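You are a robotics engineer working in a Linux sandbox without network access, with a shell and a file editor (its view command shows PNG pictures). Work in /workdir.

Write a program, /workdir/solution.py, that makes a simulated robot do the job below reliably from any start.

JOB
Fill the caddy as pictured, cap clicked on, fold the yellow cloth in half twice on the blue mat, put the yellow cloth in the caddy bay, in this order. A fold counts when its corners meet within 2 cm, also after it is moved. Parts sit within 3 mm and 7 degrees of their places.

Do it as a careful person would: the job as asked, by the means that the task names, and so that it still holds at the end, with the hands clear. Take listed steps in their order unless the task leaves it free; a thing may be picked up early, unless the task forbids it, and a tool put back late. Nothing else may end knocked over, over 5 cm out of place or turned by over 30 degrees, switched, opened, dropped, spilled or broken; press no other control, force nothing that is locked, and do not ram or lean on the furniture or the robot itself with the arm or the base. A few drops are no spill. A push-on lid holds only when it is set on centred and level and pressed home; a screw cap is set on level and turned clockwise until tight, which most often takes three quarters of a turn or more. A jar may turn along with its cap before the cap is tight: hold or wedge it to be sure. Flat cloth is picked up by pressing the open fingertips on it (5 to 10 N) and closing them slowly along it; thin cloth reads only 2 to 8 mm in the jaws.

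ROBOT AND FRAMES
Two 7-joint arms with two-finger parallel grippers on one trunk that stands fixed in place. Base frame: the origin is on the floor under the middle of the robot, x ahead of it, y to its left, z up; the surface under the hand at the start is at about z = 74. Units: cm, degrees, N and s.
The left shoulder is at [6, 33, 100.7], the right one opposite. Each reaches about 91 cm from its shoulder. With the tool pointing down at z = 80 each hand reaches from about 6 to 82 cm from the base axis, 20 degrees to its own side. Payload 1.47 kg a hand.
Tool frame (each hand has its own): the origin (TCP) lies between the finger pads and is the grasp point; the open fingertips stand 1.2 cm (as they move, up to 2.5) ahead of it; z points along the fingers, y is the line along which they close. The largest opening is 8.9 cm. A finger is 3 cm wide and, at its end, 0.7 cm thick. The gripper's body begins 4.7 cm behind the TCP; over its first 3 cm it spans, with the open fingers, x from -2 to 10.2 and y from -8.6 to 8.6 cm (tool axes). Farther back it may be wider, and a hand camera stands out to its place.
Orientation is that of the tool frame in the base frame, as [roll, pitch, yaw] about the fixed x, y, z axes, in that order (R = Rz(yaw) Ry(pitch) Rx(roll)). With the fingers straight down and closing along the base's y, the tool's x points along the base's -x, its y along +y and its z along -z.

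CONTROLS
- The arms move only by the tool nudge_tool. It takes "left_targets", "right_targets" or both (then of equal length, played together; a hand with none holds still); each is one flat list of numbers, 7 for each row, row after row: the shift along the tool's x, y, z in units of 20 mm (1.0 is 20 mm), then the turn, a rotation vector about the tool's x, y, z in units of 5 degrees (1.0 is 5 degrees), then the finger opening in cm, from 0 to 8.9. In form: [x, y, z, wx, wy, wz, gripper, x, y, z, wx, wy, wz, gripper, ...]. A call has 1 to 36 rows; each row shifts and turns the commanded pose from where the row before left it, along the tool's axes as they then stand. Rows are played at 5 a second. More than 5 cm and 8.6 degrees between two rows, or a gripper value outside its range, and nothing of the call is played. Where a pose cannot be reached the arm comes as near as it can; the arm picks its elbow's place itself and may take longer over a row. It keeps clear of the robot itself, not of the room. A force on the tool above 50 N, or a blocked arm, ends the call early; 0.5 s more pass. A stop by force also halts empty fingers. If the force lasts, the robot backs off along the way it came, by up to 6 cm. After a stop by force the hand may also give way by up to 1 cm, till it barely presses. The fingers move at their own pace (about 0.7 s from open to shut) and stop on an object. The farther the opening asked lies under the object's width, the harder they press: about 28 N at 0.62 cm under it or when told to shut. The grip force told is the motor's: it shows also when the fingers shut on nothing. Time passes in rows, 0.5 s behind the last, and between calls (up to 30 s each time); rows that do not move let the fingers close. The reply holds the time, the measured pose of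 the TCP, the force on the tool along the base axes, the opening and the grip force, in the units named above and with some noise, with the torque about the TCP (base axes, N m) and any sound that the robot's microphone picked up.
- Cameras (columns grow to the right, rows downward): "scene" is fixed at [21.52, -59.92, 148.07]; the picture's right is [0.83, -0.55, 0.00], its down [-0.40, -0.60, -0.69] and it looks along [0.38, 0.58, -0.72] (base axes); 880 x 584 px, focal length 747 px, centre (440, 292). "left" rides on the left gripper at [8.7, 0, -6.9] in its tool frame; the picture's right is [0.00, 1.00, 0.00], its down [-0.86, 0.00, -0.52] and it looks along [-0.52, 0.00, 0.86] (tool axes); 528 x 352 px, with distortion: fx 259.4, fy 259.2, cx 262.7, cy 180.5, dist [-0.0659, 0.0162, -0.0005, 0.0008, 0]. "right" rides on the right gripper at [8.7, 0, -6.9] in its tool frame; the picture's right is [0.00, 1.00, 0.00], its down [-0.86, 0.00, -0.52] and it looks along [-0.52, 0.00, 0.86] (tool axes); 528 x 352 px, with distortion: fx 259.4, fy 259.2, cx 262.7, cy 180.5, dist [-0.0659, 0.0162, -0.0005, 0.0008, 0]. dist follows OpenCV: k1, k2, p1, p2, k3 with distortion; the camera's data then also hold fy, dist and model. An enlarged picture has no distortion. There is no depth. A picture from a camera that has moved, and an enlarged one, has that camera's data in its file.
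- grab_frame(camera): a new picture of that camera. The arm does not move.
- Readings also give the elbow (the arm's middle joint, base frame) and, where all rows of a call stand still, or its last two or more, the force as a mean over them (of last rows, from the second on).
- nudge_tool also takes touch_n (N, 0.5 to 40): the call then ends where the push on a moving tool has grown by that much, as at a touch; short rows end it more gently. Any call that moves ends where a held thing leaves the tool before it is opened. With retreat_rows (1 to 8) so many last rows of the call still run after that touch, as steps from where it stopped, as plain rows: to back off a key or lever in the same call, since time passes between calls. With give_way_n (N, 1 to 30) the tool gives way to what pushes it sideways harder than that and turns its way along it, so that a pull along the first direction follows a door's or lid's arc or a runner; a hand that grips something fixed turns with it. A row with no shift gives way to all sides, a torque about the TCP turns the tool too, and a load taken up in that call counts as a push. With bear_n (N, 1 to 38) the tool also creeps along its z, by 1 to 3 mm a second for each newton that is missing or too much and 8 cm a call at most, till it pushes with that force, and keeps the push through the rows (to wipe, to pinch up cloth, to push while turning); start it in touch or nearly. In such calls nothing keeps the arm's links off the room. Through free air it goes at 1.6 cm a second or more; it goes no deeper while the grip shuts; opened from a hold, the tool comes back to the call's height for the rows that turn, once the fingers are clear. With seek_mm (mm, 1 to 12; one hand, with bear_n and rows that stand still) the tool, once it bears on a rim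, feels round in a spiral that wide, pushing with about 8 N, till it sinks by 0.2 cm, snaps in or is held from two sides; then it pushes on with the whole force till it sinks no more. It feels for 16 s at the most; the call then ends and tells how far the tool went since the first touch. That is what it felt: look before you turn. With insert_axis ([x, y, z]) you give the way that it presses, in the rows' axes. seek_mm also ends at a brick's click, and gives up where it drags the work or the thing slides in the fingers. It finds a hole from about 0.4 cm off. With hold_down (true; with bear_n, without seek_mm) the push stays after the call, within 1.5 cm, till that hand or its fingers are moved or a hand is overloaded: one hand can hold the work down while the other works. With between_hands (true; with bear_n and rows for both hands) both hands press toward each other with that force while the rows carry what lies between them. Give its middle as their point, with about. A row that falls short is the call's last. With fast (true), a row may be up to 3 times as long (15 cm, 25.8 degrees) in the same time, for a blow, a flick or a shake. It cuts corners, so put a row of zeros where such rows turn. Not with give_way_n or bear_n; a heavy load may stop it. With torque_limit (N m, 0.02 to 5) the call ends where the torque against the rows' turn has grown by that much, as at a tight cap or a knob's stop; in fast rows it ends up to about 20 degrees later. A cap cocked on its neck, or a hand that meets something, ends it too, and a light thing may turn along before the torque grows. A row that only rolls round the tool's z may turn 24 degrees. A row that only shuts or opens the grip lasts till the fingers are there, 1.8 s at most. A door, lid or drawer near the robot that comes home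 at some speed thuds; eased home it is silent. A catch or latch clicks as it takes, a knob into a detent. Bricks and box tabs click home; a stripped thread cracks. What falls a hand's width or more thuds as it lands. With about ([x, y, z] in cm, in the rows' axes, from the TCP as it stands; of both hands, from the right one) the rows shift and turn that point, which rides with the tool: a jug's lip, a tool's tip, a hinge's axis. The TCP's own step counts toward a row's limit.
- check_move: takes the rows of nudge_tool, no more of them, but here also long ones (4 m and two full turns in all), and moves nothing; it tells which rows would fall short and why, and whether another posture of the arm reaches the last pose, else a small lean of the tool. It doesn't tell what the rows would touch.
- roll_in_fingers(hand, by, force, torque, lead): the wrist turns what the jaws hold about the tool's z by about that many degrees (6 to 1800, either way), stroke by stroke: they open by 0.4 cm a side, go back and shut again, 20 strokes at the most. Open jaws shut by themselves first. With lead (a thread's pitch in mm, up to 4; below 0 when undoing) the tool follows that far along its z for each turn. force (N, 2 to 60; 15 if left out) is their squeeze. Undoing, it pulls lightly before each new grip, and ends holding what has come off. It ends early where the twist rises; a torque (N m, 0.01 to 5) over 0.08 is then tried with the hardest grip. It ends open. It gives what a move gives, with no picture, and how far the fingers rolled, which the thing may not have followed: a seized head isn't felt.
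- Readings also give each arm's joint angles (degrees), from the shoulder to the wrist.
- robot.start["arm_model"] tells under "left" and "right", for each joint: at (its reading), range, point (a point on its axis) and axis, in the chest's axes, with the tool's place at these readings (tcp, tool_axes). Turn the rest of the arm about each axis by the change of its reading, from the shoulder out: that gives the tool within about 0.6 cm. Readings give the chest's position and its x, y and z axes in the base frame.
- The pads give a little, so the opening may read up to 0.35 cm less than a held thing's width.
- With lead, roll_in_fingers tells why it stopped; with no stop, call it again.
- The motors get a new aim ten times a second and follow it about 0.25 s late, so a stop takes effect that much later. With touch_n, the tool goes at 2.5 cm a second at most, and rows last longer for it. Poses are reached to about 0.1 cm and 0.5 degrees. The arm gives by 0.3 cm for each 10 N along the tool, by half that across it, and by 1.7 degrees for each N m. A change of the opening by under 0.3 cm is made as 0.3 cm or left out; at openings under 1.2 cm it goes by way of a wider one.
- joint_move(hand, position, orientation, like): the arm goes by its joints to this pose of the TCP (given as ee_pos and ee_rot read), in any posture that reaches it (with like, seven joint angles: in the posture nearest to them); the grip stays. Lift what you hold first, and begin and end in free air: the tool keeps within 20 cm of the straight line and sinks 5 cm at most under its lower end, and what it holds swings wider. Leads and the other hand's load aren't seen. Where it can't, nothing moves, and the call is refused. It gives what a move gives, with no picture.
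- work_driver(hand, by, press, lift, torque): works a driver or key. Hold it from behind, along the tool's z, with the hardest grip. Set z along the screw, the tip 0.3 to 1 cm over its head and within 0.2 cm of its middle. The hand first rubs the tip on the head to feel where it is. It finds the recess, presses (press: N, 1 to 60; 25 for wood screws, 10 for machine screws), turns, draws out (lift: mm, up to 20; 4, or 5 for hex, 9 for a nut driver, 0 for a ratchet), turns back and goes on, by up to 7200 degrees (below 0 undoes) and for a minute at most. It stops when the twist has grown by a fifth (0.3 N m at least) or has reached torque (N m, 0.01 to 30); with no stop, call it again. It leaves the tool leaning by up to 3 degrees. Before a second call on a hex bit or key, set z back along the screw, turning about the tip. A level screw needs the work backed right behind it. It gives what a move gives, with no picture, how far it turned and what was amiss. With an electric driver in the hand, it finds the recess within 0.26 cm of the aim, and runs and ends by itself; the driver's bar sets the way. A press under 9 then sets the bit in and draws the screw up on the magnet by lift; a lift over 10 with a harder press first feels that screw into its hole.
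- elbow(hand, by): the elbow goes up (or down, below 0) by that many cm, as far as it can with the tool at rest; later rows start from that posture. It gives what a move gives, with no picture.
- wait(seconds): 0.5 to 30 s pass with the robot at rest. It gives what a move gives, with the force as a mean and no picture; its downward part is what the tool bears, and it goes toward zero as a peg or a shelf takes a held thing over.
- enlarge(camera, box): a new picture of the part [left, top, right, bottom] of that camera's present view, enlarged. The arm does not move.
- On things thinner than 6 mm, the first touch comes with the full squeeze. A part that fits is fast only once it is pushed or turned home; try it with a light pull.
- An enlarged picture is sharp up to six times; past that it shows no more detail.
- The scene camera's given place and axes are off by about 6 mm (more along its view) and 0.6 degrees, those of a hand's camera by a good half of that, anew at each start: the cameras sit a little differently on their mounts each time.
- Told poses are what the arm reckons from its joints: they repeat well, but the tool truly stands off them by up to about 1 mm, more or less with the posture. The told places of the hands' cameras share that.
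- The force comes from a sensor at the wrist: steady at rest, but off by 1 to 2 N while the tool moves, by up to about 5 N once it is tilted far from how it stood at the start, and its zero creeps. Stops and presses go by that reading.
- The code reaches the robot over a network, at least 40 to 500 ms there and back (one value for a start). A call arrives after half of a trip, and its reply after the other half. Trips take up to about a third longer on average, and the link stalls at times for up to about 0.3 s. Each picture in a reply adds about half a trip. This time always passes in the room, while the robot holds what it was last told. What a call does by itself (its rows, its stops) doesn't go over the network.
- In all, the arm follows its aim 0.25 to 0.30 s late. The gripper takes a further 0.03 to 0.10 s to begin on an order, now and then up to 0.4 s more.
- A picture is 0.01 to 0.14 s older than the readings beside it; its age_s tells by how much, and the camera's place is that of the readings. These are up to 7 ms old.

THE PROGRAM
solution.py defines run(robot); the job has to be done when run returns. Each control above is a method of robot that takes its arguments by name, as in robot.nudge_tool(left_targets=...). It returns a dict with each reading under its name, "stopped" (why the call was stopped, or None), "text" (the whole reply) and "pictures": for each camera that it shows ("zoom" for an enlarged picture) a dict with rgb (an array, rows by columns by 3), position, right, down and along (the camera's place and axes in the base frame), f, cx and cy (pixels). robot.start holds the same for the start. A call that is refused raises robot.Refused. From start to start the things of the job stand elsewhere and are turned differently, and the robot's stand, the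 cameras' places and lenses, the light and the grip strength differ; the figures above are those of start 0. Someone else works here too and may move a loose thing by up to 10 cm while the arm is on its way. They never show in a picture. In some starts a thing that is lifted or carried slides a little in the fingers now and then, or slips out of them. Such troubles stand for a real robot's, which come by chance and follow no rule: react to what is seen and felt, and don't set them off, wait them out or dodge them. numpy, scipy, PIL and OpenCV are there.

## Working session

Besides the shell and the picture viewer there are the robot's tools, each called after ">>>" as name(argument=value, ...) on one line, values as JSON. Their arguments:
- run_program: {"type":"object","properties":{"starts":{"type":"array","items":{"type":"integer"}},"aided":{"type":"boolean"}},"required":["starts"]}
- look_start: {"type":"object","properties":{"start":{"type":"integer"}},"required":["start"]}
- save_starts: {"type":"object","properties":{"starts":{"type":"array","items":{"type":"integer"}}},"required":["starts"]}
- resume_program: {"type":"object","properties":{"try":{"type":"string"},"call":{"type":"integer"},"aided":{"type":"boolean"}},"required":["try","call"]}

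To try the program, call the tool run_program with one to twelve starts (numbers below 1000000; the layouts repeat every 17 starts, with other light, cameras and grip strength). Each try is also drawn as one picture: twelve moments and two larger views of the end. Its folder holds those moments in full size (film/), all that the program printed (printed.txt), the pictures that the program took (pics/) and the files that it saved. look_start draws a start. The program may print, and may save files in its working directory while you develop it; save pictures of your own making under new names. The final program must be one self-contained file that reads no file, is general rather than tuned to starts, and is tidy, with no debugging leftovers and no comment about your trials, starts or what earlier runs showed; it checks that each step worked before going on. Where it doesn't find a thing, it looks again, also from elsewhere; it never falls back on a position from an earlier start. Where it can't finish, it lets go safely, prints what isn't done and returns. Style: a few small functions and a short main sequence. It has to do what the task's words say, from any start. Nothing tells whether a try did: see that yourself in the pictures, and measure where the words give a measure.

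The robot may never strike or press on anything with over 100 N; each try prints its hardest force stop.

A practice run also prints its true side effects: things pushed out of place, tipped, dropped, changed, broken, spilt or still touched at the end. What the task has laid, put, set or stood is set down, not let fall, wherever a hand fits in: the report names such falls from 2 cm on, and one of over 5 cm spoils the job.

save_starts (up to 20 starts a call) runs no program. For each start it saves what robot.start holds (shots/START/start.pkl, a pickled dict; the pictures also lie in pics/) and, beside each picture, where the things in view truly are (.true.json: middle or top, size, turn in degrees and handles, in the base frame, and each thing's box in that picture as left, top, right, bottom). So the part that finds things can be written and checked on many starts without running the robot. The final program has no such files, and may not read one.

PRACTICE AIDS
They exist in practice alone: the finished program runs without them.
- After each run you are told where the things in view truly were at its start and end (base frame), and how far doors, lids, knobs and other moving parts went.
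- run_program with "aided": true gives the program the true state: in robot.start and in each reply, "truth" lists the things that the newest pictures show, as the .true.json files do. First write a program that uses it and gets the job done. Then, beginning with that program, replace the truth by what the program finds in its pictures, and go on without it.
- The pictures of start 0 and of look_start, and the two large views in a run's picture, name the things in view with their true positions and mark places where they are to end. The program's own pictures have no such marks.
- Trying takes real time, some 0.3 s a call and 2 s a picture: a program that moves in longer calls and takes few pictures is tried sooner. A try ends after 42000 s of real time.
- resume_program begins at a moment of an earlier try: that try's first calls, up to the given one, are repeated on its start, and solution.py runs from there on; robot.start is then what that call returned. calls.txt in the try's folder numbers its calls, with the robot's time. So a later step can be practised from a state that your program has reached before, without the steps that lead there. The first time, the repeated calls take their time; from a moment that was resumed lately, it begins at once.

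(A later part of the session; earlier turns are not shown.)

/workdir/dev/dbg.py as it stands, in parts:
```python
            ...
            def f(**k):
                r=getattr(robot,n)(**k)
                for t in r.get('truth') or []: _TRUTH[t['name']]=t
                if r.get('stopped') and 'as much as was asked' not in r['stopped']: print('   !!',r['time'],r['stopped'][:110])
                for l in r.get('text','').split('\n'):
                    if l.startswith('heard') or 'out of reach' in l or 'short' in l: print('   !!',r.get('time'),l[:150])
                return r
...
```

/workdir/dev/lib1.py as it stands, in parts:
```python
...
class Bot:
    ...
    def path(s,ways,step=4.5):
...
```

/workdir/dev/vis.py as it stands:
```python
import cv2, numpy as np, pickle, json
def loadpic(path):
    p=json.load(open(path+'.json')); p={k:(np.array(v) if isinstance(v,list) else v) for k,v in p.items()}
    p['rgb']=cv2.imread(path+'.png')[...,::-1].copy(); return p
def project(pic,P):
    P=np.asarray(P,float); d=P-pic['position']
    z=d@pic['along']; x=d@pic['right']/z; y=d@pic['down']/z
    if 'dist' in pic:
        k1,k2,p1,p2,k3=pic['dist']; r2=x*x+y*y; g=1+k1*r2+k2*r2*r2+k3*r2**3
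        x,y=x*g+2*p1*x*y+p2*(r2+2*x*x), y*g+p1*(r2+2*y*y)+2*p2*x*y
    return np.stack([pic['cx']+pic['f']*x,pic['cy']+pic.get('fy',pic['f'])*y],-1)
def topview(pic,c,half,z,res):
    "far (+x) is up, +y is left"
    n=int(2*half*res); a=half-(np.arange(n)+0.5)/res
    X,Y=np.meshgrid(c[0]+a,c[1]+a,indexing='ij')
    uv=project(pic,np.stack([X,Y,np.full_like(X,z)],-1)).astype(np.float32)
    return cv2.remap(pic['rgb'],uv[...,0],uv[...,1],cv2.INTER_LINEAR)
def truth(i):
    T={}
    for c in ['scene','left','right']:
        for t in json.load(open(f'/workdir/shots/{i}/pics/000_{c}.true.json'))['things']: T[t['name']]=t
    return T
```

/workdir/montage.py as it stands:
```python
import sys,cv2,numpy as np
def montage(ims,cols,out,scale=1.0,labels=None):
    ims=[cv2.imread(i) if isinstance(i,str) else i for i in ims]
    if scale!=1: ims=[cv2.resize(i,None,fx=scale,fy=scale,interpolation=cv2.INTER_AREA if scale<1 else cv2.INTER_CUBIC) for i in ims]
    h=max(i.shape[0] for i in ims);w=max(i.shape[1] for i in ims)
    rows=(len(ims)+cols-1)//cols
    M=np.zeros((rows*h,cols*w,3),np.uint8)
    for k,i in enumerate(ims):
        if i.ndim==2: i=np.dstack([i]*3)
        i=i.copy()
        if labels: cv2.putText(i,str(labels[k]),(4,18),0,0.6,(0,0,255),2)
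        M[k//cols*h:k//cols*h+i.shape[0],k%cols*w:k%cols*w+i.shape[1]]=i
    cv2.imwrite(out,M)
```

```bash
cd /workdir && for k in 0 1 2 4 7 8 11 14 16; do echo "== $k"; sed -n '/FOLD1/,$p' runs/041_start$k/log.txt | sed 's/array//g; s/  */ /g' | grep -vE 'park|FOLD1|pinched|freed|under|SLIDE' | sed -E 's/\[\(\[[^|]*\)\]//; s/Grip\(y=([0-9.]{4})[0-9]*/(\1/g; s/ gap.*\/([0-9.]+).*/ g\1/; s/\] \[.*//' | cut -c1-150; done
```

```text
== 0
 hangs |66.2,4.2,1.2 37.2,6.0,1.4 36.4,5.3,1.4 65.3,3.8,1.3| g29.8
 brush |66.4,6.6,0.2 37.2,6.7,0.3 36.5,5.9,0.2 65.5,6.2,0.3| g29.9
 laid l w0.29 f6 Fz0 r w0.29 f8 Fz0  |66.5,9.6,0.2 37.0,9.8,0.2 36.4,9.4,0.3 65.7,9.5,0.4| g30.1
 SEE [51.08 16.69] area 426 w 14.61 d 30.01 full 0.973 turn 0.4 |66.3,9.7,0.2 36.9,9.7,0.2 36.3,9.4,0.2 65.5,9.6,0.4| g30.0
 SEE [47.74 16.66] area 401 w 14.73 d 28.64 full 0.951 turn 0.6 |62.3,9.7,0.2 33.2,9.7,-0.8 32.7,9.3,-1.0 61.5,9.6,0.4| g29.6
EDGE {'right': (15.1, yaw=90, splay=0)} 45 |62.3,9.7,0.2 33.2,9.7,-0.8 32.7,9.3,-1.0 61.5,9.6,0.4| g29.6
 gripped r w0.29 f28 Fz3 |62.3,9.7,0.2 33.2,9.8,1.5 32.6,9.6,2.2 61.5,9.6,0.4| g29.8
 placed r w0.29 f29 Fz-0  |62.3,9.7,0.2 45.9,9.9,6.6 47.0,9.6,7.4 61.5,9.6,0.4| g17.6
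 placed r w0.29 f28 Fz-0  |62.3,9.7,0.2 52.5,10.0,6.6 53.8,9.5,7.5 61.5,9.7,0.5| g11.7
 placed r w0.29 f28 Fz3  |63.4,9.4,0.3 60.1,10.1,3.2 61.0,9.8,4.2 62.7,9.4,0.6| g4.6
 SEE [57.78 16.18] area 222 w 14.87 d 15.99 full 0.932 turn -2.4 |63.4,9.2,0.2 63.8,9.1,0.7 65.5,9.1,0.5 62.7,9.1,0.4| g2.8
 SEE [47.06 18.18] area 223 w 15.90 d 14.84 full 0.947 turn 1.3 |40.2,12.0,0.2 40.1,11.8,0.8 40.2,10.0,0.6 40.1,12.7,0.4| g2.7
 SEE [39.05 18.07] area 213 w 15.97 d 14.81 full 0.899 turn 1.1 |32.9,12.0,-1.8 32.3,11.8,-1.0 32.4,10.0,-1.1 32.8,12.8,-1.7| g2.9
EDGE {'right': (15.6, yaw=90, splay=0)} 45 |32.9,12.0,-1.8 32.3,11.8,-1.0 32.4,10.0,-1.1 32.8,12.8,-1.7| g2.9
 gripped r w1.31 f28 Fz3 |33.1,12.3,2.4 32.8,11.8,3.7 33.0,10.1,3.1 32.9,12.9,2.5| g2.9
 hanging r w1.12 f26 Fz-0 |41.2,12.4,29.6 41.5,11.9,31.2 41.3,10.1,30.4 41.1,12.8,30.3| g2.7
 over r w0.48 f8 Fz-0 [ 61.43 -10.18 93.1 -82.2 0.13 -0.18] |61.4,-6.8,18.5 59.5,-6.3,19.8 58.6,-5.0,18.9 60.6,-7.2,19.0| g3.4
 laid r w0.45 f28 Fz4 [ 49.37 -11.76 78.13 -82.44 21.81 2.9 ] |49.3,-8.4,3.9 46.8,-8.6,4.0 45.9,-7.9,2.8 48.4,-8.9,4.0| g3.6
 SEE [ 51.53 -13.45] area 179 w 14.83 d 16.42 full 0.736 turn 2.9 |47.1,-8.3,2.0 44.5,-8.3,3.9 45.3,-6.5,3.1 46.4,-8.8,2.9| g3.2
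== 1
 hangs |31.2,2.4,1.4 32.0,3.1,1.3 61.1,4.3,1.6 60.2,2.3,1.4| g30.0
 brush |31.3,3.8,0.4 32.1,4.5,0.3 61.1,5.2,0.2 60.3,4.3,0.3| g29.8
 laid l w0.23 f28 Fz1 r w0.23 f28 Fz1  |31.2,6.9,0.6 31.8,7.5,0.3 61.3,7.5,0.2 60.5,7.0,0.7| g30.1
 SEE [46.03 14.35] area 432 w 14.61 d 30.18 full 0.979 turn 0.1 |31.2,6.9,0.6 31.7,7.5,0.3 61.1,7.6,0.2 60.3,7.0,0.8| g29.9
 SEE [42.21 14.16] area 417 w 14.98 d 29.63 full 0.939 turn 0.0 |27.2,7.0,-0.5 27.9,7.6,-0.7 57.1,7.6,0.2 56.3,7.1,0.8| g29.9
EDGE {'right': (14.3, yaw=90, splay=0)} 45 |27.2,7.0,-0.5 27.9,7.6,-0.7 57.1,7.6,0.2 56.3,7.1,0.8| g29.9
 gripped r w0.29 f27 Fz-0 |27.5,7.1,2.0 28.0,7.6,1.2 57.1,7.6,0.2 56.3,7.1,0.8| g29.7
 placed r w0.29 f28 Fz0  |43.5,7.4,6.9 42.5,7.7,6.3 57.1,7.6,0.2 56.3,7.1,0.8| g15.8
 placed r w0.29 f28 Fz0  |50.9,7.5,6.6 49.8,7.7,6.2 57.1,7.6,0.2 56.3,7.1,0.8| g9.4
 placed r w0.32 f28 Fz4  |57.8,7.5,3.5 56.8,8.0,3.2 57.7,7.6,0.2 57.3,7.3,0.4| g3.3
 SEE [51.57 14.39] area 221 w 15.00 d 15.58 full 0.945 turn -0.5 |59.2,7.3,0.2 58.1,7.6,0.6 57.7,7.6,0.2 57.3,7.2,0.4| g1.9
 SEE [41.99 16.56] area 221 w 15.57 d 15.02 full 0.944 turn 2.3 |35.2,8.5,0.2 35.4,9.6,0.7 35.3,10.0,0.2 35.0,10.4,0.4| g1.9
 SEE [34.14 16.73] area 214 w 15.58 d 15.19 full 0.904 turn 1.9 |27.6,9.0,-1.5 27.4,10.0,-0.5 28.0,10.3,-1.5 27.6,10.7,-1.4| g1.7
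 !! None right hand would fall short: row 6 (row 6: the arm would meet the other arm; short by 2.0 cm and 0.0 degrees; another posture of the arm reac
EDGE {'right': (15.5, yaw=90, splay=0)} 40 |27.6,9.0,-1.5 27.4,10.0,-0.5 28.0,10.3,-1.5 27.6,10.7,-1.4| g1.7
 gripped r w0.43 f18 Fz-0 |27.4,8.9,2.3 27.9,9.9,3.1 27.8,10.6,1.7 27.8,10.8,2.3| g1.9
 hanging r w0.43 f18 Fz-0 |36.0,9.1,30.5 37.0,10.2,30.7 35.8,10.8,29.7 36.1,11.0,30.3| g1.9
 over r w0.43 f17 Fz0 [ 57.44 -10.37 93.18 85.5 0.08 -0.21] |56.0,-16.8,19.2 57.3,-15.9,19.5 56.1,-15.2,18.5 56.4,-15.0,19.0| g1.9
 laid r w0.43 f18 Fz1 [45.31 -9.46 78.34 85.08 21.83 -1.78] |43.1,-15.5,3.6 44.6,-15.0,4.5 44.2,-14.3,3.3 44.1,-14.0,3.8| g1.8
 SEE [49.02 -8.65] area 227 w 15.47 d 15.38 full 0.953 turn -4.4 |41.6,-15.7,1.6 42.0,-14.8,2.3 41.5,-13.7,2.6 41.6,-13.8,2.7| g2.2
== 2
 hangs |41.3,-2.8,1.5 42.3,-2.1,1.4 71.5,-1.5,1.8 70.1,-3.8,1.9| g30.2
 brush |41.1,-0.3,0.4 42.1,0.3,0.3 71.4,1.5,0.2 70.3,-0.1,0.4| g30.4
 laid l w0.28 f5 Fz0 r w0.28 f6 Fz0  |41.2,2.5,0.5 42.2,2.9,0.2 71.5,3.1,0.2 70.5,2.8,0.6| g30.3
 SEE [55.96 9.82] area 430 w 14.64 d 30.21 full 0.973 turn 0.3 |41.2,2.6,0.5 42.1,2.9,0.2 71.3,3.1,0.2 70.4,2.8,0.6| g30.1
 SEE [52.45 9.7 ] area 414 w 14.74 d 29.61 full 0.947 turn 0.2 |37.4,2.6,-0.5 38.4,3.0,-0.4 67.5,3.1,0.2 66.5,2.7,0.6| g30.1
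EDGE {'left': (7.32, yaw=90, splay=0)} 45 |37.4,2.6,-0.5 38.4,3.0,-0.4 67.5,3.1,0.2 66.5,2.7,0.6| g30.1
 gripped l w0.28 f28 Fz1 |38.3,2.7,3.0 38.8,3.0,1.8 67.5,3.1,0.2 66.5,2.7,0.6| g29.3
 placed l w0.28 f28 Fz-0  |52.3,2.8,7.1 51.4,3.1,6.0 67.5,3.1,0.2 66.5,2.7,0.6| g17.1
 placed l w0.28 f28 Fz-1  |59.7,2.9,7.0 58.4,3.1,6.1 67.5,3.1,0.2 66.5,2.7,0.6| g10.8
 placed l w0.28 f28 Fz2  |67.1,3.0,3.2 66.0,3.2,2.2 67.9,3.1,0.2 67.0,2.7,0.4| g3.1
 SEE [60.8 9.73] area 214 w 14.95 d 15.11 full 0.948 turn 0.3 |68.5,2.8,0.3 67.1,2.9,0.8 67.9,3.1,0.2 67.0,2.7,0.4| g1.5
 SEE [51.68 11.64] area 210 w 14.89 d 14.89 full 0.949 turn 2.3 |44.9,4.1,0.3 44.9,5.5,0.8 45.1,4.6,0.2 44.8,5.5,0.4| g1.5
 SEE [43.83 11.66] area 205 w 15.09 d 15.10 full 0.898 turn 1.2 |37.3,4.3,-1.3 37.2,5.7,-0.8 38.0,4.7,-1.6 37.5,5.7,-1.6| g1.5
EDGE {'right': (9.13, yaw=90, splay=0)} 45 |37.3,4.3,-1.3 37.2,5.7,-0.8 38.0,4.7,-1.6 37.5,5.7,-1.6| g1.5
 gripped r w0.39 f28 Fz-0 |37.3,4.4,2.5 37.7,5.6,3.6 37.9,4.8,2.1 37.7,5.8,2.7| g1.7
 hanging r w0.39 f28 Fz-0 |45.5,4.3,30.7 46.5,5.6,31.1 45.6,4.8,29.9 45.9,5.7,30.6| g1.7
 over r w0.39 f28 Fz-0 [ 72.22 -21.29 92.83 0.02 3.2 0.7 ] |67.2,-20.6,18.8 68.5,-21.3,19.2 68.1,-20.7,18.0 68.9,-20.9,18.7| g1.7
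 laid r w0.39 f28 Fz2 [ 72.26 -33.34 78.13 -0.4 0.15 22.1 ] |67.2,-33.2,4.5 68.6,-33.6,4.6 68.0,-32.6,3.8 68.9,-33.0,4.3| g1.7
 SEE [ 73.72 -30.15] area 172 w 16.20 d 13.55 full 0.786 turn -1.7 |67.1,-36.5,2.1 68.6,-36.8,3.0 68.1,-35.6,1.8 69.0,-36.3,2.3| g1.9
== 4
 hangs |71.5,-1.9,1.9 42.2,-0.9,1.5 41.9,0.0,1.4 71.1,-1.1,1.7| g29.7
 brush |71.3,-0.4,0.3 42.1,-0.1,0.2 41.8,0.5,0.2 70.9,0.8,0.2| g29.5
 laid l w0.29 f8 Fz0 r w0.29 f7 Fz0  |71.2,2.5,0.5 41.9,2.8,0.3 41.7,3.1,0.2 71.1,2.9,0.3| g29.5
 SEE [56.24 9.9 ] area 427 w 14.60 d 30.03 full 0.974 turn 0.0 |71.2,2.6,0.5 41.9,2.8,0.3 41.7,3.2,0.2 71.1,3.0,0.3| g29.5
 SEE [52.51 9.91] area 399 w 14.60 d 28.54 full 0.957 turn -0.5 |66.6,2.5,0.5 37.7,3.1,-0.9 37.9,3.4,-1.6 66.5,2.9,0.3| g28.9
EDGE {'left': (15.5, yaw=90, splay=-9), 'right': (4.19, yaw=-90, splay=9)} 45 |66.6,2.5,0.5 37.7,3.1,-0.9 37.9,3.4,-1.6 66.5,2.9,0.3| g28.9
 gripped l w0.29 f28 Fz0 r w0.29 f28 Fz-1 |66.7,2.5,0.5 38.3,3.6,2.9 38.4,3.6,2.7 66.5,2.9,0.3| g28.5
 placed l w0.29 f28 Fz0 r w0.24 f28 Fz0  |66.7,2.5,0.5 51.7,3.6,10.2 51.6,3.6,10.2 66.5,2.9,0.3| g18.0
 placed l w0.29 f28 Fz0 r w0.24 f28 Fz0  |66.7,2.5,0.5 59.0,3.6,8.3 58.9,3.7,8.3 66.6,2.9,0.3| g11.1
 placed l w0.29 f28 Fz1 r w0.24 f28 Fz1  |67.1,2.4,0.4 65.6,3.5,3.4 65.5,3.6,3.4 67.0,2.9,0.2| g3.6
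 SEE [61.2 10.12] area 218 w 15.20 d 15.01 full 0.956 turn 0.2 |67.2,2.5,0.4 68.7,3.3,0.4 68.4,3.5,0.8 67.0,2.9,0.2| g1.8
 SEE [51.61 12.12] area 217 w 15.02 d 15.20 full 0.951 turn 1.5 |44.2,6.0,0.4 45.1,4.5,0.4 45.2,4.8,0.8 44.6,6.1,0.2| g1.7
 SEE [43.91 12.19] area 217 w 15.33 d 15.37 full 0.923 turn 1.8 |37.1,6.1,-1.5 37.4,4.7,-0.4 37.5,5.0,-0.1 37.4,6.3,-1.5| g1.9
EDGE {'right': (9.62, yaw=90, splay=0)} 45 |37.1,6.1,-1.5 37.4,4.7,-0.4 37.5,5.0,-0.1 37.4,6.3,-1.5| g1.9
 gripped r w0.43 f28 Fz1 |37.5,6.2,2.7 38.0,4.7,2.1 38.7,4.9,3.1 37.9,6.7,2.3| g2.1
 hanging r w0.43 f27 Fz-0 |46.1,6.2,30.7 46.2,4.5,29.8 48.1,5.0,30.0 46.1,6.6,30.2| g2.6
 over r w0.43 f28 Fz0 [ 65.89 -34.05 92.84 6.7 -0.22 0.18] |62.4,-34.1,19.2 60.7,-34.8,18.2 61.3,-35.8,18.5 62.9,-33.9,18.7| g2.5
 laid r w0.43 f28 Fz2 [ 64.73 -22.16 78.23 6.66 2.79 -22.13] |61.3,-21.8,4.3 59.6,-22.1,3.3 59.9,-23.1,4.1 61.8,-21.9,3.8| g2.3
 SEE [ 67.32 -26.32] area 223 w 15.58 d 15.12 full 0.948 turn 6.0 |60.6,-19.2,0.8 59.2,-20.5,0.8 59.6,-20.6,1.0 60.9,-19.2,0.5| g2.2
== 7
 hangs |66.4,-2.2,1.5 37.1,-1.5,1.3 36.7,-0.4,1.0 66.2,-0.7,1.5| g29.8
 brush |66.1,-0.9,0.2 36.9,-0.3,0.2 36.5,0.0,0.2 66.0,-0.1,0.2| g29.6
 laid l w0.29 f6 Fz0 r w0.29 f4 Fz0  |66.3,2.3,0.4 37.0,2.4,0.4 36.5,2.6,0.4 66.1,2.7,0.2| g29.8
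 SEE [51.32 9.76] area 428 w 14.54 d 30.11 full 0.977 turn -0.1 |66.2,2.4,0.4 36.9,2.4,0.4 36.5,2.6,0.4 66.0,2.7,0.2| g29.7
 SEE [47.45 9.81] area 410 w 14.69 d 29.24 full 0.956 turn 0.5 |62.1,2.6,0.4 32.9,2.4,-0.3 32.8,2.5,-1.0 61.9,2.9,0.2| g29.3
EDGE {'right': (7.26, yaw=90, splay=0)} 45 |62.1,2.6,0.4 32.9,2.4,-0.3 32.8,2.5,-1.0 61.9,2.9,0.2| g29.3
 gripped r w0.29 f28 Fz0 |62.1,2.6,0.4 33.2,2.8,2.2 32.6,2.8,2.0 61.9,2.9,0.2| g29.5
 placed r w0.29 f28 Fz0  |62.1,2.6,0.4 47.2,3.0,8.8 44.9,3.3,9.0 61.9,2.9,0.2| g19.2
 placed r w0.29 f28 Fz0  |62.1,2.6,0.4 54.5,2.8,7.9 52.2,3.2,8.3 61.9,2.9,0.2| g12.7
 placed r w0.29 f28 Fz3  |63.0,2.7,0.5 62.3,3.4,3.1 59.1,3.4,3.5 62.7,3.0,0.2| g5.0
 SEE [56.57 9.86] area 217 w 15.00 d 15.00 full 0.964 turn 0.0 |63.0,2.7,0.4 63.7,2.7,0.6 63.7,2.6,0.7 62.7,3.0,0.2| g1.2
 SEE [46.92 11.9 ] area 217 w 14.95 d 15.09 full 0.962 turn 1.0 |39.7,5.2,0.4 39.8,4.5,0.6 39.7,4.5,0.7 40.0,5.4,0.2| g1.1
 SEE [39.32 12.01] area 219 w 15.23 d 15.33 full 0.937 turn 1.8 |32.6,5.2,-0.9 32.4,4.5,-0.4 32.3,4.6,-0.3 32.8,5.5,-0.9| g1.2
EDGE {'right': (10.9, yaw=90, splay=0)} 45 |32.6,5.2,-0.9 32.4,4.5,-0.4 32.3,4.6,-0.3 32.8,5.5,-0.9| g1.2
 gripped r w0.40 f28 Fz0 |33.0,5.2,2.2 33.1,4.6,2.6 33.3,4.7,3.2 33.0,5.7,1.6| g1.9
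 hanging r w0.40 f28 Fz-0 |41.9,5.2,30.2 43.6,4.8,30.1 44.8,5.5,30.2 40.8,5.7,29.8| g4.0
 over r w0.40 f28 Fz-0 [ 60.11 -18.07 92.97 0.1 -0. 0. ] |54.5,-18.0,18.8 53.7,-19.6,18.4 54.3,-20.7,18.7 54.9,-17.0,18.2| g3.8
 laid r w0.40 f28 Fz3 [ 60.31 -30.09 78.28 0.28 -0.21 22.1 ] |55.0,-30.9,3.9 55.3,-33.0,2.9 55.5,-33.3,3.0 55.1,-29.2,4.0| g4.2
 SEE [ 61.24 -27. ] area 210 w 15.26 d 14.62 full 0.940 turn -4.0 |54.5,-33.1,2.0 53.7,-33.4,2.1 53.9,-33.5,2.2 54.7,-32.2,1.3| g1.8
== 8
 hangs |81.3,-0.9,3.0 52.0,-0.2,1.4 51.2,-1.0,1.7 80.3,-2.2,3.0| g30.1
 brush |81.1,1.9,0.8 51.9,0.3,0.2 51.1,0.0,0.2 80.2,1.0,0.8| g30.1
 laid l w0.29 f4 Fz0 r w0.29 f11 Fz1  |80.8,3.2,0.2 51.4,3.0,0.2 50.9,2.7,0.4 80.0,3.0,0.3| g29.9
 SEE [65.32 10.05] area 434 w 14.90 d 30.20 full 0.965 turn 0.4 |80.7,3.3,0.2 51.4,2.9,0.2 50.8,2.7,0.4 79.9,3.1,0.3| g29.9
 SEE [62.41 10.06] area 415 w 14.83 d 29.09 full 0.962 turn 0.2 |77.2,3.2,0.2 48.1,3.1,-0.7 47.6,2.9,-0.9 76.4,3.0,0.3| g29.6
EDGE {'left': (8.54, yaw=90, splay=0)} 45 |77.2,3.2,0.2 48.1,3.1,-0.7 47.6,2.9,-0.9 76.4,3.0,0.3| g29.6
 gripped l w0.29 f28 Fz-0 |77.2,3.2,0.2 48.2,3.2,1.3 48.0,3.0,2.2 76.4,3.0,0.3| g29.3
 placed l w0.29 f28 Fz-0  |77.2,3.2,0.2 61.2,3.1,5.1 62.2,3.1,5.8 76.4,3.0,0.3| g16.7
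 placed l w0.29 f28 Fz0  |77.2,3.2,0.2 67.8,3.2,5.2 69.0,3.1,5.9 76.4,3.0,0.3| g10.6
 placed l w0.29 f28 Fz3  |78.2,3.3,0.2 76.3,3.4,3.1 76.4,3.4,3.5 77.8,3.1,0.4| g3.8
 SEE [71.53 10.03] area 217 w 15.28 d 14.95 full 0.949 turn 1.0 |78.2,3.3,0.2 78.2,3.0,0.8 78.9,3.0,0.3 77.7,3.0,0.3| g1.2
 SEE [64.64 11.05] area 217 w 15.06 d 15.04 full 0.958 turn 37.7 |63.3,1.6,0.2 62.6,1.6,0.8 63.5,0.9,0.3 62.8,1.7,0.3| g1.2
 SEE [55.72 11.12] area 227 w 15.36 d 15.41 full 0.959 turn 0.5 |49.2,4.3,0.0 48.7,4.7,0.6 48.9,3.6,0.1 48.9,4.7,0.1| g1.2
EDGE {'right': (8.55, yaw=90, splay=0)} 45 |49.2,4.3,0.0 48.7,4.7,0.6 48.9,3.6,0.1 48.9,4.7,0.1| g1.2
 gripped r w0.36 f28 Fz-1 |49.2,4.5,0.4 49.2,4.7,2.1 49.2,3.6,1.5 49.0,5.0,0.8| g1.7
 hanging r w0.36 f28 Fz-1 |55.3,4.6,27.7 56.6,4.7,29.0 56.4,3.6,28.7 55.8,4.8,28.4| g1.8
 over r w0.33 f28 Fz-1 [ 78.8 -15.78 92.94 97.74 22.15 3.32] |78.8,-19.6,16.2 80.1,-19.4,17.6 80.1,-20.5,17.3 79.5,-19.4,16.9| g1.9
 laid r w0.33 f28 Fz-1 [ 67.62 -17.35 78.5 97.86 21.57 3.18] |68.2,-21.3,1.2 68.9,-21.0,3.2 68.6,-22.1,2.6 68.0,-20.8,2.1| g2.1
 SEE [ 73.65 -15.6 ] area 198 w 13.53 d 15.84 full 0.922 turn 6.5 |67.6,-21.5,0.6 67.0,-21.3,1.5 67.2,-22.3,1.0 67.0,-21.2,0.6| g1.2
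== 11
 hangs |81.4,-2.7,3.2 52.1,-1.2,1.2 51.9,-1.1,1.3 81.4,-1.6,2.4| g29.6
 brush |81.4,2.0,1.0 52.2,0.0,0.2 52.0,1.0,0.2 81.2,2.6,0.4| g29.4
 laid l w0.29 f9 Fz1 r w0.29 f11 Fz0  |81.0,2.9,0.4 51.5,2.7,0.3 51.4,3.2,0.2 81.0,3.0,0.2| g29.6
 SEE [66.2 10.21] area 427 w 14.68 d 30.00 full 0.971 turn 0.2 |81.0,2.9,0.4 51.5,2.8,0.3 51.5,3.3,0.2 81.1,3.0,0.2| g29.6
 SEE [62.29 10.16] area 408 w 14.70 d 28.97 full 0.958 turn 0.0 |76.8,2.9,0.4 47.5,2.8,-0.8 47.9,3.3,-1.4 76.8,3.0,0.2| g29.3
EDGE {'left': (15.9, yaw=90, splay=-9), 'right': (4.51, yaw=-90, splay=9)} 45 |76.8,2.9,0.4 47.5,2.8,-0.8 47.9,3.3,-1.4 76.8,3.0,0.2| g29.3
 gripped l w0.29 f28 Fz1 r w0.29 f28 Fz1 |76.8,2.9,0.4 48.2,3.1,3.0 48.5,3.3,2.5 76.8,3.0,0.2| g28.7
 placed l w0.29 f28 Fz0 r w0.29 f28 Fz0  |76.8,2.9,0.4 61.6,3.1,10.2 61.5,3.3,9.8 76.8,3.0,0.2| g18.2
 placed l w0.29 f28 Fz0 r w0.29 f28 Fz0  |76.8,2.9,0.4 68.4,3.1,8.2 68.4,3.4,7.8 76.8,3.0,0.2| g11.6
 placed l w0.29 f28 Fz2 r w0.29 f27 Fz3  |79.3,3.8,0.5 74.6,3.2,3.4 74.7,3.4,3.0 79.2,3.8,0.2| g5.6
 SEE [72.66 9.69] area 220 w 15.08 d 15.42 full 0.946 turn 9.9 |79.5,3.6,0.4 81.6,4.2,0.3 79.9,3.4,1.0 79.4,3.6,0.2| g2.3
 SEE [63.61 9.73] area 230 w 15.79 d 17.03 full 0.855 turn 29.4 |61.4,1.5,0.4 62.4,-0.2,0.3 57.0,3.2,0.2 61.5,1.5,0.2| g6.4
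 SEE [55.26 9.9 ] area 238 w 16.12 d 16.76 full 0.882 turn 0.4 |49.2,3.6,0.2 49.1,1.7,0.1 46.5,7.1,-0.9 49.3,3.6,0.0| g6.1
EDGE {'right': (7.22, yaw=90, splay=0)} 45 |49.2,3.6,0.2 49.1,1.7,0.1 46.5,7.1,-0.9 49.3,3.6,0.0| g6.1
 gripped r w0.40 f28 Fz1 |49.5,3.6,1.3 49.3,1.7,1.3 47.4,7.0,3.9 49.5,3.8,1.0| g6.2
 hanging r w0.35 f28 Fz0 |56.3,3.6,28.2 56.5,1.7,28.5 56.2,7.0,31.5 56.2,3.7,27.9| g6.1
 over r w0.35 f27 Fz0 [ 76.16 -30.82 92.92 89.77 10.4 0.26] |76.2,-34.5,16.8 76.3,-36.4,17.0 76.0,-31.2,20.1 76.2,-34.4,16.4| g6.1
 laid r w0.35 f28 Fz1 [ 64.52 -30.68 78.18 90.12 21.9 -0.06] |64.7,-34.3,2.1 64.5,-36.2,2.1 64.2,-31.0,5.3 64.7,-34.1,1.8| g6.1
 SEE [ 69.91 -28.57] area 236 w 16.31 d 16.46 full 0.880 turn -5.2 |63.2,-34.3,0.7 63.5,-36.3,0.8 61.2,-31.1,0.7 63.2,-34.3,0.5| g5.7
== 14
 hangs |82.1,-1.9,3.1 52.8,-0.8,1.3 52.2,0.8,1.8 81.7,-0.6,2.6| g30.0
 brush |81.9,1.2,1.0 52.6,0.1,0.2 51.9,1.7,0.3 81.4,2.1,0.4| g30.0
 laid l w0.23 f28 Fz0 r w0.23 f27 Fz-0  |81.4,2.7,0.5 52.1,2.6,0.3 51.4,3.2,0.2 81.0,2.7,0.2| g30.0
 SEE [66.5 9.97] area 418 w 14.46 d 29.88 full 0.967 turn 0.4 |81.5,2.8,0.5 52.3,2.7,0.3 51.6,3.2,0.2 81.1,2.7,0.2| g29.9
 SEE [62.38 9.92] area 389 w 14.50 d 28.39 full 0.945 turn 0.0 |76.6,2.7,0.5 47.8,2.8,-1.0 47.8,3.4,-2.1 76.3,2.7,0.2| g28.9
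EDGE {'left': (8.46, yaw=90, splay=0)} 45 |76.6,2.7,0.5 47.8,2.8,-1.0 47.8,3.4,-2.1 76.3,2.7,0.2| g28.9
 gripped l w0.33 f22 Fz0 |76.6,2.7,0.5 47.4,3.2,2.3 47.0,4.4,2.2 76.3,2.7,0.2| g29.7
 placed l w0.33 f22 Fz-0  |76.6,2.7,0.5 61.7,3.1,12.6 59.8,4.5,12.5 76.3,2.7,0.2| g20.7
 placed l w0.33 f22 Fz-0  |76.6,2.7,0.5 68.9,3.0,9.0 67.4,4.1,8.9 76.3,2.7,0.2| g12.5
 placed l w0.33 f22 Fz4  |77.6,2.6,0.4 76.2,3.5,4.6 72.8,4.7,3.3 77.2,2.5,0.2| g6.0
 SEE [72.27 9.62] area 212 w 15.29 d 15.20 full 0.911 turn 0.0 |77.7,2.6,0.4 80.0,3.0,0.5 79.8,3.5,0.9 77.2,2.6,0.2| g2.8
 SEE [65.23 10.97] area 218 w 15.56 d 14.85 full 0.943 turn 45.0 |64.0,2.1,0.4 66.0,0.7,0.4 65.0,1.4,1.1 63.7,2.3,0.2| g2.8
 SEE [55.94 11.02] area 226 w 15.86 d 15.36 full 0.929 turn 0.7 |49.2,5.5,0.2 49.6,3.2,0.3 49.4,4.3,1.0 49.2,5.9,0.0| g2.7
EDGE {'right': (9.96, yaw=90, splay=0)} 45 |49.2,5.5,0.2 49.6,3.2,0.3 49.4,4.3,1.0 49.2,5.9,0.0| g2.7
 gripped r w0.36 f28 Fz-0 |49.5,5.5,1.3 49.7,3.2,0.9 49.6,4.2,1.6 49.5,6.0,1.1| g2.8
 hanging r w0.33 f28 Fz-1 |56.6,5.5,28.2 56.7,3.2,27.6 57.1,4.3,28.2 56.4,6.0,27.8| g2.8
 over r w0.33 f28 Fz-0 [ 76.15 -19.27 92.78 90.11 13.8 -0.07] |76.6,-23.8,16.6 76.6,-26.1,16.0 77.0,-25.0,16.6 76.5,-23.3,16.3| g2.8
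 laid r w0.33 f28 Fz0 [ 64.61 -19.32 78.16 89.86 22.1 0.15] |64.9,-23.7,2.3 65.3,-26.1,1.5 65.3,-25.0,2.2 64.9,-23.1,1.8| g3.0
 SEE [ 71.01 -18.43] area 225 w 15.63 d 15.59 full 0.923 turn -2.5 |62.8,-23.6,0.7 64.4,-26.1,0.7 64.2,-24.9,1.4 62.8,-23.2,0.5| g3.3
== 16
 hangs |71.0,7.7,1.2 41.7,9.2,1.3 41.4,10.3,1.1 70.8,9.5,1.4| g29.7
 brush |70.9,9.3,0.2 41.8,10.0,0.2 41.2,10.8,0.2 70.7,10.2,0.2| g29.7
 laid l w0.23 f24 Fz1 r w0.28 f5 Fz0  |71.0,12.6,0.4 41.7,12.9,0.3 41.2,13.0,0.3 70.8,13.0,0.2| g29.8
 SEE [56.13 20.07] area 428 w 14.63 d 29.96 full 0.976 turn -0.2 |71.0,12.6,0.4 41.7,12.9,0.3 41.2,13.1,0.3 70.8,13.0,0.2| g29.8
 SEE [52.43 20.02] area 400 w 14.73 d 28.50 full 0.953 turn 0.0 |66.7,12.6,0.4 37.8,12.8,-1.0 37.6,13.0,-1.7 66.4,13.1,0.2| g29.2
 !! None left hand would fall short: row 5, 6, 7, 8 (row 5: the arm would meet the robot's body; short by 1.1 cm and 3.0 degrees; another posture of t
 !! None left hand would fall short: row 5, 6, 7 (row 5: the arm would meet the robot's body; short by 4.1 cm and 0.0 degrees; another posture of the 
 !! None left hand would fall short: row 5, 6, 7 (row 5: the arm would meet the robot's body; short by 0.7 cm and 0.0 degrees; another posture of the 
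EDGE {'left': (18.5, yaw=90, splay=0)} 30 |66.7,12.6,0.4 37.8,12.8,-1.0 37.6,13.0,-1.7 66.4,13.1,0.2| g29.2
 gripped l w0.99 f23 Fz0 |66.0,12.6,0.4 37.1,14.3,2.5 36.7,15.0,0.2 65.8,13.0,0.2| g29.4
 placed l w0.99 f23 Fz0  |66.0,12.6,0.4 50.1,13.8,8.1 48.8,14.0,6.4 65.8,13.0,0.2| g18.3
 placed l w0.99 f23 Fz0  |66.0,12.6,0.4 57.1,14.1,7.9 55.9,14.1,6.5 65.8,13.1,0.2| g11.9
 placed l w0.97 f23 Fz1  |66.4,12.6,0.4 66.6,13.6,4.8 63.7,13.5,3.6 66.1,13.1,0.2| g4.7
 SEE [62.48 19.91] area 232 w 15.07 d 16.31 full 0.943 turn 1.3 |66.8,12.7,0.4 70.7,13.0,0.3 70.2,12.9,0.5 66.5,13.2,0.2| g4.2
 SEE [51.69 22.18] area 235 w 16.42 d 15.08 full 0.947 turn 1.5 |44.5,17.8,0.4 44.7,13.9,0.3 44.6,14.5,0.5 44.9,18.1,0.2| g4.2
 SEE [44.11 22.22] area 236 w 16.70 d 15.22 full 0.928 turn 1.1 |37.5,17.9,-1.1 37.4,14.1,-1.1 37.2,14.6,-0.7 37.8,18.1,-1.0| g4.0
EDGE {'right': (19.6, yaw=90, splay=0)} 45 |37.5,17.9,-1.1 37.4,14.1,-1.1 37.2,14.6,-0.7 37.8,18.1,-1.0| g4.0
 gripped r w0.44 f19 Fz0 |38.1,18.0,2.8 37.7,14.1,2.4 38.0,14.5,3.2 38.3,18.3,2.5| g4.2
 hanging r w0.44 f19 Fz-1 |46.1,17.9,30.2 45.6,14.1,30.0 47.3,14.7,30.9 46.1,18.3,29.9| g4.2
 over r w0.44 f19 Fz-0 [ 72.28 -7.11 93.13 -90.9 13.2 -0.21] |72.4,-5.5,19.0 71.9,-1.2,18.9 69.9,-2.7,18.7 72.6,-6.0,18.7| g4.9
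 laid r w0.44 f19 Fz1 [ 60.65 -6.99 78.17 -91.08 22.29 -0.52] |60.8,-5.4,4.0 61.8,-1.2,4.2 58.3,-2.6,3.2 61.0,-5.8,3.8| g4.7
 SEE [63.2 -8.73] area 238 w 16.77 d 15.51 full 0.915 turn 1.6 |57.0,-5.8,3.6 56.6,-1.3,3.3 56.3,-1.7,3.4 58.0,-5.6,2.9| g4.5
```

```bash
cd /workdir && for k in 3; do echo "== $k"; sed -n '/FOLD1/,$p' runs/041_start$k/log.txt | sed 's/array//g; s/  */ /g' | cut -c1-260 | tail -12; done; for k in 5 9; do echo "== $k"; sed -n '/DRAG/,$p' runs/041_start$k/log.txt | sed 's/array//g; s/  */ /g' | sed -E 's/([0-9]\.[0-9])[0-9]{4,}/\1/g; s/Pinch//g; s/spot=//g' | grep -vE 'park|freed' | cut -c1-200; done;  for k in 0 1 2 3 4 5 7 8 9 11 14 16; do echo -n "$k: "; grep -E 'SPREAD|taut|FOLD1|UPSET' runs/041_start$k/log.txt | awk '{printf "%s %.0f; ", substr($1,1,1), $2}'; echo; done
```

```text
== 3
 park left [-41.1, -32.4, 13.0, 133.5, 7.1, 78.6, -31.8] 168.8
 SEE [41.23 9.85] area 427 w 14.70 d 30.09 full 0.966 turn 0.0 |56.2,2.4,0.5 27.0,2.8,0.3 26.5,3.1,0.2 56.0,2.7,0.2| gap 29.7/29.7 172.8 21:56
 park right [35.3, -21.9, -17.6, 125.4, -6.8, 75.7, 20.2] 176.4
SLIDE [41.23 9.85] ((([36.51, 9.85]), 0),) [41.34 9.91 76.2 90.1 0.1 -0.2 ] |56.2,2.4,0.5 27.0,2.8,0.3 26.5,3.1,0.2 56.0,2.7,0.2| gap 29.7/29.7
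 park left [-28.1, -31.0, 3.4, 133.4, 1.5, 77.9, -25.8] 190.8
 SEE [37.48 9.93] area 404 w 14.75 d 28.64 full 0.957 turn -0.2 |51.9,2.5,0.5 22.9,2.7,-0.8 22.8,3.1,-1.6 51.7,2.8,0.2| gap 29.1/29.2 194.0 21:58
 !! None right hand would fall short: row 8 (row 8: the arm would meet the robot's body; short by 1.8 cm and 0.0 degrees; another posture of the arm reaches th
 !! None right hand would fall short: row 7 (row 7: the arm would meet the robot's body; short by 1.3 cm and 0.0 degrees; another posture of the arm reaches th
 !! None right hand would fall short: row 7 (row 7: the arm would meet the robot's body; short by 0.6 cm and 0.0 degrees; another posture of the arm reaches th
EDGE {'right': Grip(y=8.34999942779541, yaw=90, splay=0)} 30 |51.9,2.5,0.5 22.9,2.7,-0.8 22.8,3.1,-1.6 51.7,2.8,0.2| gap 29.1/29.2
 !! 202.0 stopped in row 9 (right hand): the arm was blocked (arm near the robot's body); the commanded pose is now the 
END stopped in row 9 (right hand): the arm was blocked (arm near the robot's body); the commanded pose is now the measured one
== 5
DRAG [58.24 43.66] -34.1 [40.88 1.12]
 SEE [52.09 17.13] area 356 w 30.08 d 19.34 full 0.611 turn -2.5 |50.8,32.4,0.2 45.6,30.3,0.2 42.4,2.1,0.2 62.1,14.1,0.3| gap 31.4/31.4 58.3 21:44
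SPREAD -60 ((([59.51, 15.53]), yaw=42.4, lean=([0., 0.])), (([43.39, 5.01]), yaw=1.2, lean=([0., 0.]))) (90, 90) 19.2
 pinched l w0.28 f6 Fz7 r w0.17 f7 Fz7 [([42.5, 0. , -0. ]), ([1.3, 0.2, 0.1])] |50.3,31.5,0.2 45.1,29.1,0.2 42.3,3.8,0.2 61.1,15.2,0.2| gap 28.8/28.8
 !! 73.4 stopped in row 9 (right hand): the held thing left the tool; the commanded pose is now the measured one
UPSET stopped in row 9 (right hand): the held thing left the tool; the commanded pose is now the measured one
 SEE [48.31 19.17] area 205 w 17.80 d 17.21 full 0.669 turn -41.0 |49.3,26.5,0.2 43.8,24.3,0.2 55.0,15.5,0.2 57.4,22.0,0.2| gap 14.2/14.2 84.8 21:48
SPREAD -60 ((([56.43, 22.35]), yaw=42.0, lean=([0., 0.])), (([47.65, 9.85]), yaw=39.4, lean=([0., 0.]))) (90, 90) 15.2
 pinched l w0.32 f28 Fz10 r w0.63 f11 Fz7 [([42.1 , 0.36, 0.05]), ([39.4 , 0.3 , 0.11])] |48.8,26.7,0.2 43.5,23.3,0.2 56.1,8.6,0.2 56.4,22.2,0.7| gap 19.5/19.5
 taut 14.3 |46.7,22.3,6.9 46.0,6.7,13.8 50.5,12.4,25.1 43.2,22.5,28.7| gap 16.0/22.1
 SEE [58.57 13.26] area 343 w 24.44 d 21.89 full 0.641 turn 23.8 |43.5,19.7,0.2 57.0,5.7,0.3 73.2,13.2,0.2 63.9,22.0,1.0| gap 30.4/30.4 116.7 21:52
SPREAD 180 ((([45.94, 17.89]), yaw=-155.0, lean=([0., 0.])), (([46.53, 19.65]), yaw=-61.9, lean=([0., 0.]))) (90, 90) 1.8
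 !! 120.4 left hand out of reach, approached as far as the arm can: row 15 (row 15: the arm would meet the other arm; short by 1.0 cm and 4.0 degrees)
UPSET a hand fell short
 !! 122.7 left hand out of reach, approached as far as the arm can: row 1 (row 1: the arm would meet the other arm; short by 1.8 cm and 0.0 degrees)
 !! 124.6 stopped in row 7 (right hand): the force on the tool passed its limit at 61 N (the readings are from after the
END stopped in row 7 (right hand): the force on the tool passed its limit at 61 N (the readings are from after the stop) (hand on the other arm); the commanded pose is now the measured one
== 9
DRAG [42.32 32.42] -22.6 [32. 7.2]
 SEE [41.78 22.91] area 272 w 28.39 d 15.98 full 0.601 turn 5.3 |43.4,35.2,1.5 37.6,33.5,0.2 35.2,7.8,0.2 49.9,25.9,0.5| gap 28.6/28.6 60.8 21:45
SPREAD -60 ((([47.06, 25.97]), yaw=69.2, lean=([0., 0.])), (([36.17, 10.67]), yaw=11.3, lean=([0., 0.]))) (90, 90) 18.7
 pinched l w0.30 f4 Fz7 r w0.34 f5 Fz7 [([69.3 , -0.15, 0.16]), ([11.3 , 0.06, 0.22])] |43.1,35.2,1.5 37.3,33.1,0.3 35.3,7.7,0.2 48.7,26.4,0.2| gap 28.6/28.6
 taut 19.24 |37.6,34.3,3.4 36.8,12.8,1.5 37.3,9.2,26.8 36.0,33.2,27.3| gap 25.1/34.3
 SEE [45.77 21.73] area 651 w 26.63 d 28.45 full 0.859 turn -4.3 |32.5,36.3,0.1 37.2,12.4,0.2 56.2,15.6,0.2 60.9,32.2,0.2| gap 31.5/31.5 95.1 21:49
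SPREAD 180 ((([35.03, 34.61]), yaw=88.0, lean=([0., 0.])), (([36.81, 11.07]), yaw=126.8, lean=([0., 0.]))) (90, 90) 23.6
 pinched l w0.34 f3 Fz5 r w0.46 f9 Fz9 [([88.3 , -0.2 , -0.09]), ([126.7 , 0.34, -0.12])] |34.0,36.3,0.1 36.5,12.0,0.2 55.5,15.9,0.2 60.0,32.7,0.3| gap 31.3/31.3
 taut 23.52 |33.9,35.6,27.4 35.0,11.0,28.4 31.1,6.6,8.4 34.0,29.4,4.6| gap 29.1/34.8
 SEE [47.97 19.16] area 581 w 29.34 d 24.22 full 0.817 turn 7.7 |55.3,35.0,0.3 57.3,10.7,0.4 37.7,3.7,1.3 34.2,29.2,0.2| gap 35.9/35.9 130.6 21:53
SPREAD 180 ((([37.02, 28.5 ]), yaw=97.8, lean=([0., 0.])), (([40.38, 4.6 ]), yaw=86.3, lean=([0., 0.]))) (90, 90) 24.1
 pinched l w0.27 f8 Fz5 r w0.30 f8 Fz8 [([98. , -0.07, -0.21]), ([86.5 , 0.4 , -0.02])] |54.0,35.0,0.3 56.3,10.8,0.5 40.3,2.9,0.5 35.9,29.3,0.2| gap 34.9/34.9
 taut 25.7 |36.0,37.7,3.4 34.4,10.0,4.2 35.0,7.0,28.8 34.0,36.3,27.5| gap 30.7/39.9
 SEE [45.69 23.03] area 746 w 29.37 d 26.74 full 0.949 turn -6.2 |33.8,39.3,0.1 32.2,10.7,1.1 55.9,7.0,1.0 55.4,35.4,0.3| gap 39.1/39.1 164.1 21:56
SPREAD 180 ((([36.39, 37.68]), yaw=84.9, lean=([0., 0.])), (([56.54, 9.8 ]), yaw=164.1, lean=([0., 0.]))) (90, 90) 34.4
 pinched l w0.30 f5 Fz7 r w0.27 f8 Fz9 [([85. , -0.19, 0.12]), ([164.2 , 0.19, -0.05])] |35.5,39.2,0.0 33.0,10.7,1.1 56.2,9.3,0.3 53.8,34.3,0.4| gap 36.4/36.4
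 taut 28.6 |34.7,38.0,27.0 29.8,21.9,8.3 34.7,8.3,27.1 38.4,22.5,9.3| gap 29.7/29.7
 SEE [48.29 21.55] area 366 w 33.60 d 20.58 full 0.530 turn 0.2 |56.4,38.8,0.1 37.8,22.3,1.1 53.9,8.6,0.7 46.6,26.2,0.2| gap 30.3/30.3 201.6 21:59
SPREAD 180 ((([54.04, 34.75]), yaw=47.5, lean=([0., 0.])), (([53.58, 6.93]), yaw=138.8, lean=([0., 0.]))) (90, 90) 27.8
 !! 207.1 stopped in row 21 (right hand): the force on the tool passed its limit at 54 N (the readings are from after th
UPSET stopped in row 21 (right hand): the force on the tool passed its limit at 54 N (the readings are from after the stop); the commanded pose is now the measured one
 SEE [48.37 22.1 ] area 376 w 34.37 d 20.72 full 0.528 turn -1.6 |57.9,39.5,0.1 37.9,22.1,1.1 53.0,8.3,0.3 46.5,26.1,0.2| gap 31.6/31.6 220.0 22:00
SPREAD 180 ((([57.4 , 35.71]), yaw=32.1, lean=([0., 0.])), (([56.12, 9.32]), yaw=-124.0, lean=([0., 0.]))) (90, 90) 26.4
 pinched l w0.42 f28 Fz8 r w0.46 f28 Fz7 [([31.7 , 0.16, -0.26]), ([-124.1 , 0.28, 0.41])] |58.4,38.5,0.1 38.8,21.4,1.1 55.3,7.9,0.5 46.4,25.6,0.2| gap 30.8/30.8
 taut 27.23 |33.3,38.2,27.4 35.9,19.9,12.4 35.1,10.3,28.7 39.4,20.3,15.0| gap 28.0/28.0
 SEE [52.71 20.57] area 246 w 33.22 d 15.56 full 0.477 turn 10.5 |55.5,38.2,0.1 45.1,17.1,0.2 60.4,7.9,1.2 50.7,21.2,0.2| gap 30.7/30.7 256.3 22:04
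 SEE [53.08 20.23] area 255 w 33.00 d 16.42 full 0.470 turn 14.1 |55.5,38.2,0.1 45.1,17.1,0.2 60.4,7.9,1.2 50.7,21.2,0.2| gap 30.7/30.7 257.7 22:04
SPREAD 180 ((([57.61, 35. ]), yaw=69.9, lean=([0., 0.])), (([60.88, 7.82]), yaw=40.3, lean=([0., 0.]))) (90, 0) 27.3
 pinched l w0.30 f28 Fz8 r w0.84 f25 Fz7 [([70.1 , -0.32, 0.01]), ([40.2 , 0.31, 0.26])] |57.2,37.5,0.1 45.5,16.2,0.3 61.0,7.9,0.5 50.9,21.0,0.2| gap 29.8/29.8
 taut 28.56 |34.0,38.6,27.2 35.8,19.9,11.1 34.8,7.2,28.3 40.7,19.7,15.0| gap 31.4/31.4
END the cloth is not folded
0: S -60; t 18; S 180; t 26; S 180; t 27; F 0; 
1: S -60; t 19; S 90; U 0; S 90; t 26; S 180; t 27; S 180; t 27; F 0; 
2: S -60; t 15; S 90; t 26; S 180; t 26; S 180; t 27; F 0; 
3: S -60; t 26; S 180; t 26; F 0; 
4: S -60; t 26; S 180; t 26; F 0; 
5: S -60; U 0; S -60; t 14; S 180; U 0; 
7: S -60; t 27; S 180; t 27; F 0; 
8: S -60; t 24; S 180; U 0; S 180; t 27; S 180; t 27; F 0; 
9: S -60; t 19; S 180; t 24; S 180; t 26; S 180; t 29; S 180; U 0; S 180; t 27; S 180; t 29; 
11: S -60; t 23; S 180; U 0; S 180; t 26; S 180; t 26; S 180; t 27; F 0; 
14: S -60; t 25; S 180; t 26; F 0; 
16: S -60; t 25; S 180; t 26; F 0; 
```

```bash
cd /workdir && cat > tmp/v2.py <<'E'
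import sys,glob,re; sys.path.insert(0,'/workdir'); sys.path.insert(0,'/workdir/dev')
from vis import *
from montage import montage
ims=[];lab=[]
for s in (0,8,14,16):
    d=f'/workdir/runs/041_start{s}'; fs=[f for f in sorted(glob.glob(d+'/pics/*.png')) if '/000_' not in f and f.endswith(('left.png','right.png'))]
    for i in (-12,-11,-10,-8):
        ims.append(cv2.imread(fs[i])[:,88:440].copy()); lab.append(f'{s}:{fs[i][-14:-4]}')
montage(ims,4,'/workdir/tmp/m.png',1,lab)
E
python3 tmp/v2.py
```

```text
(no output)
```

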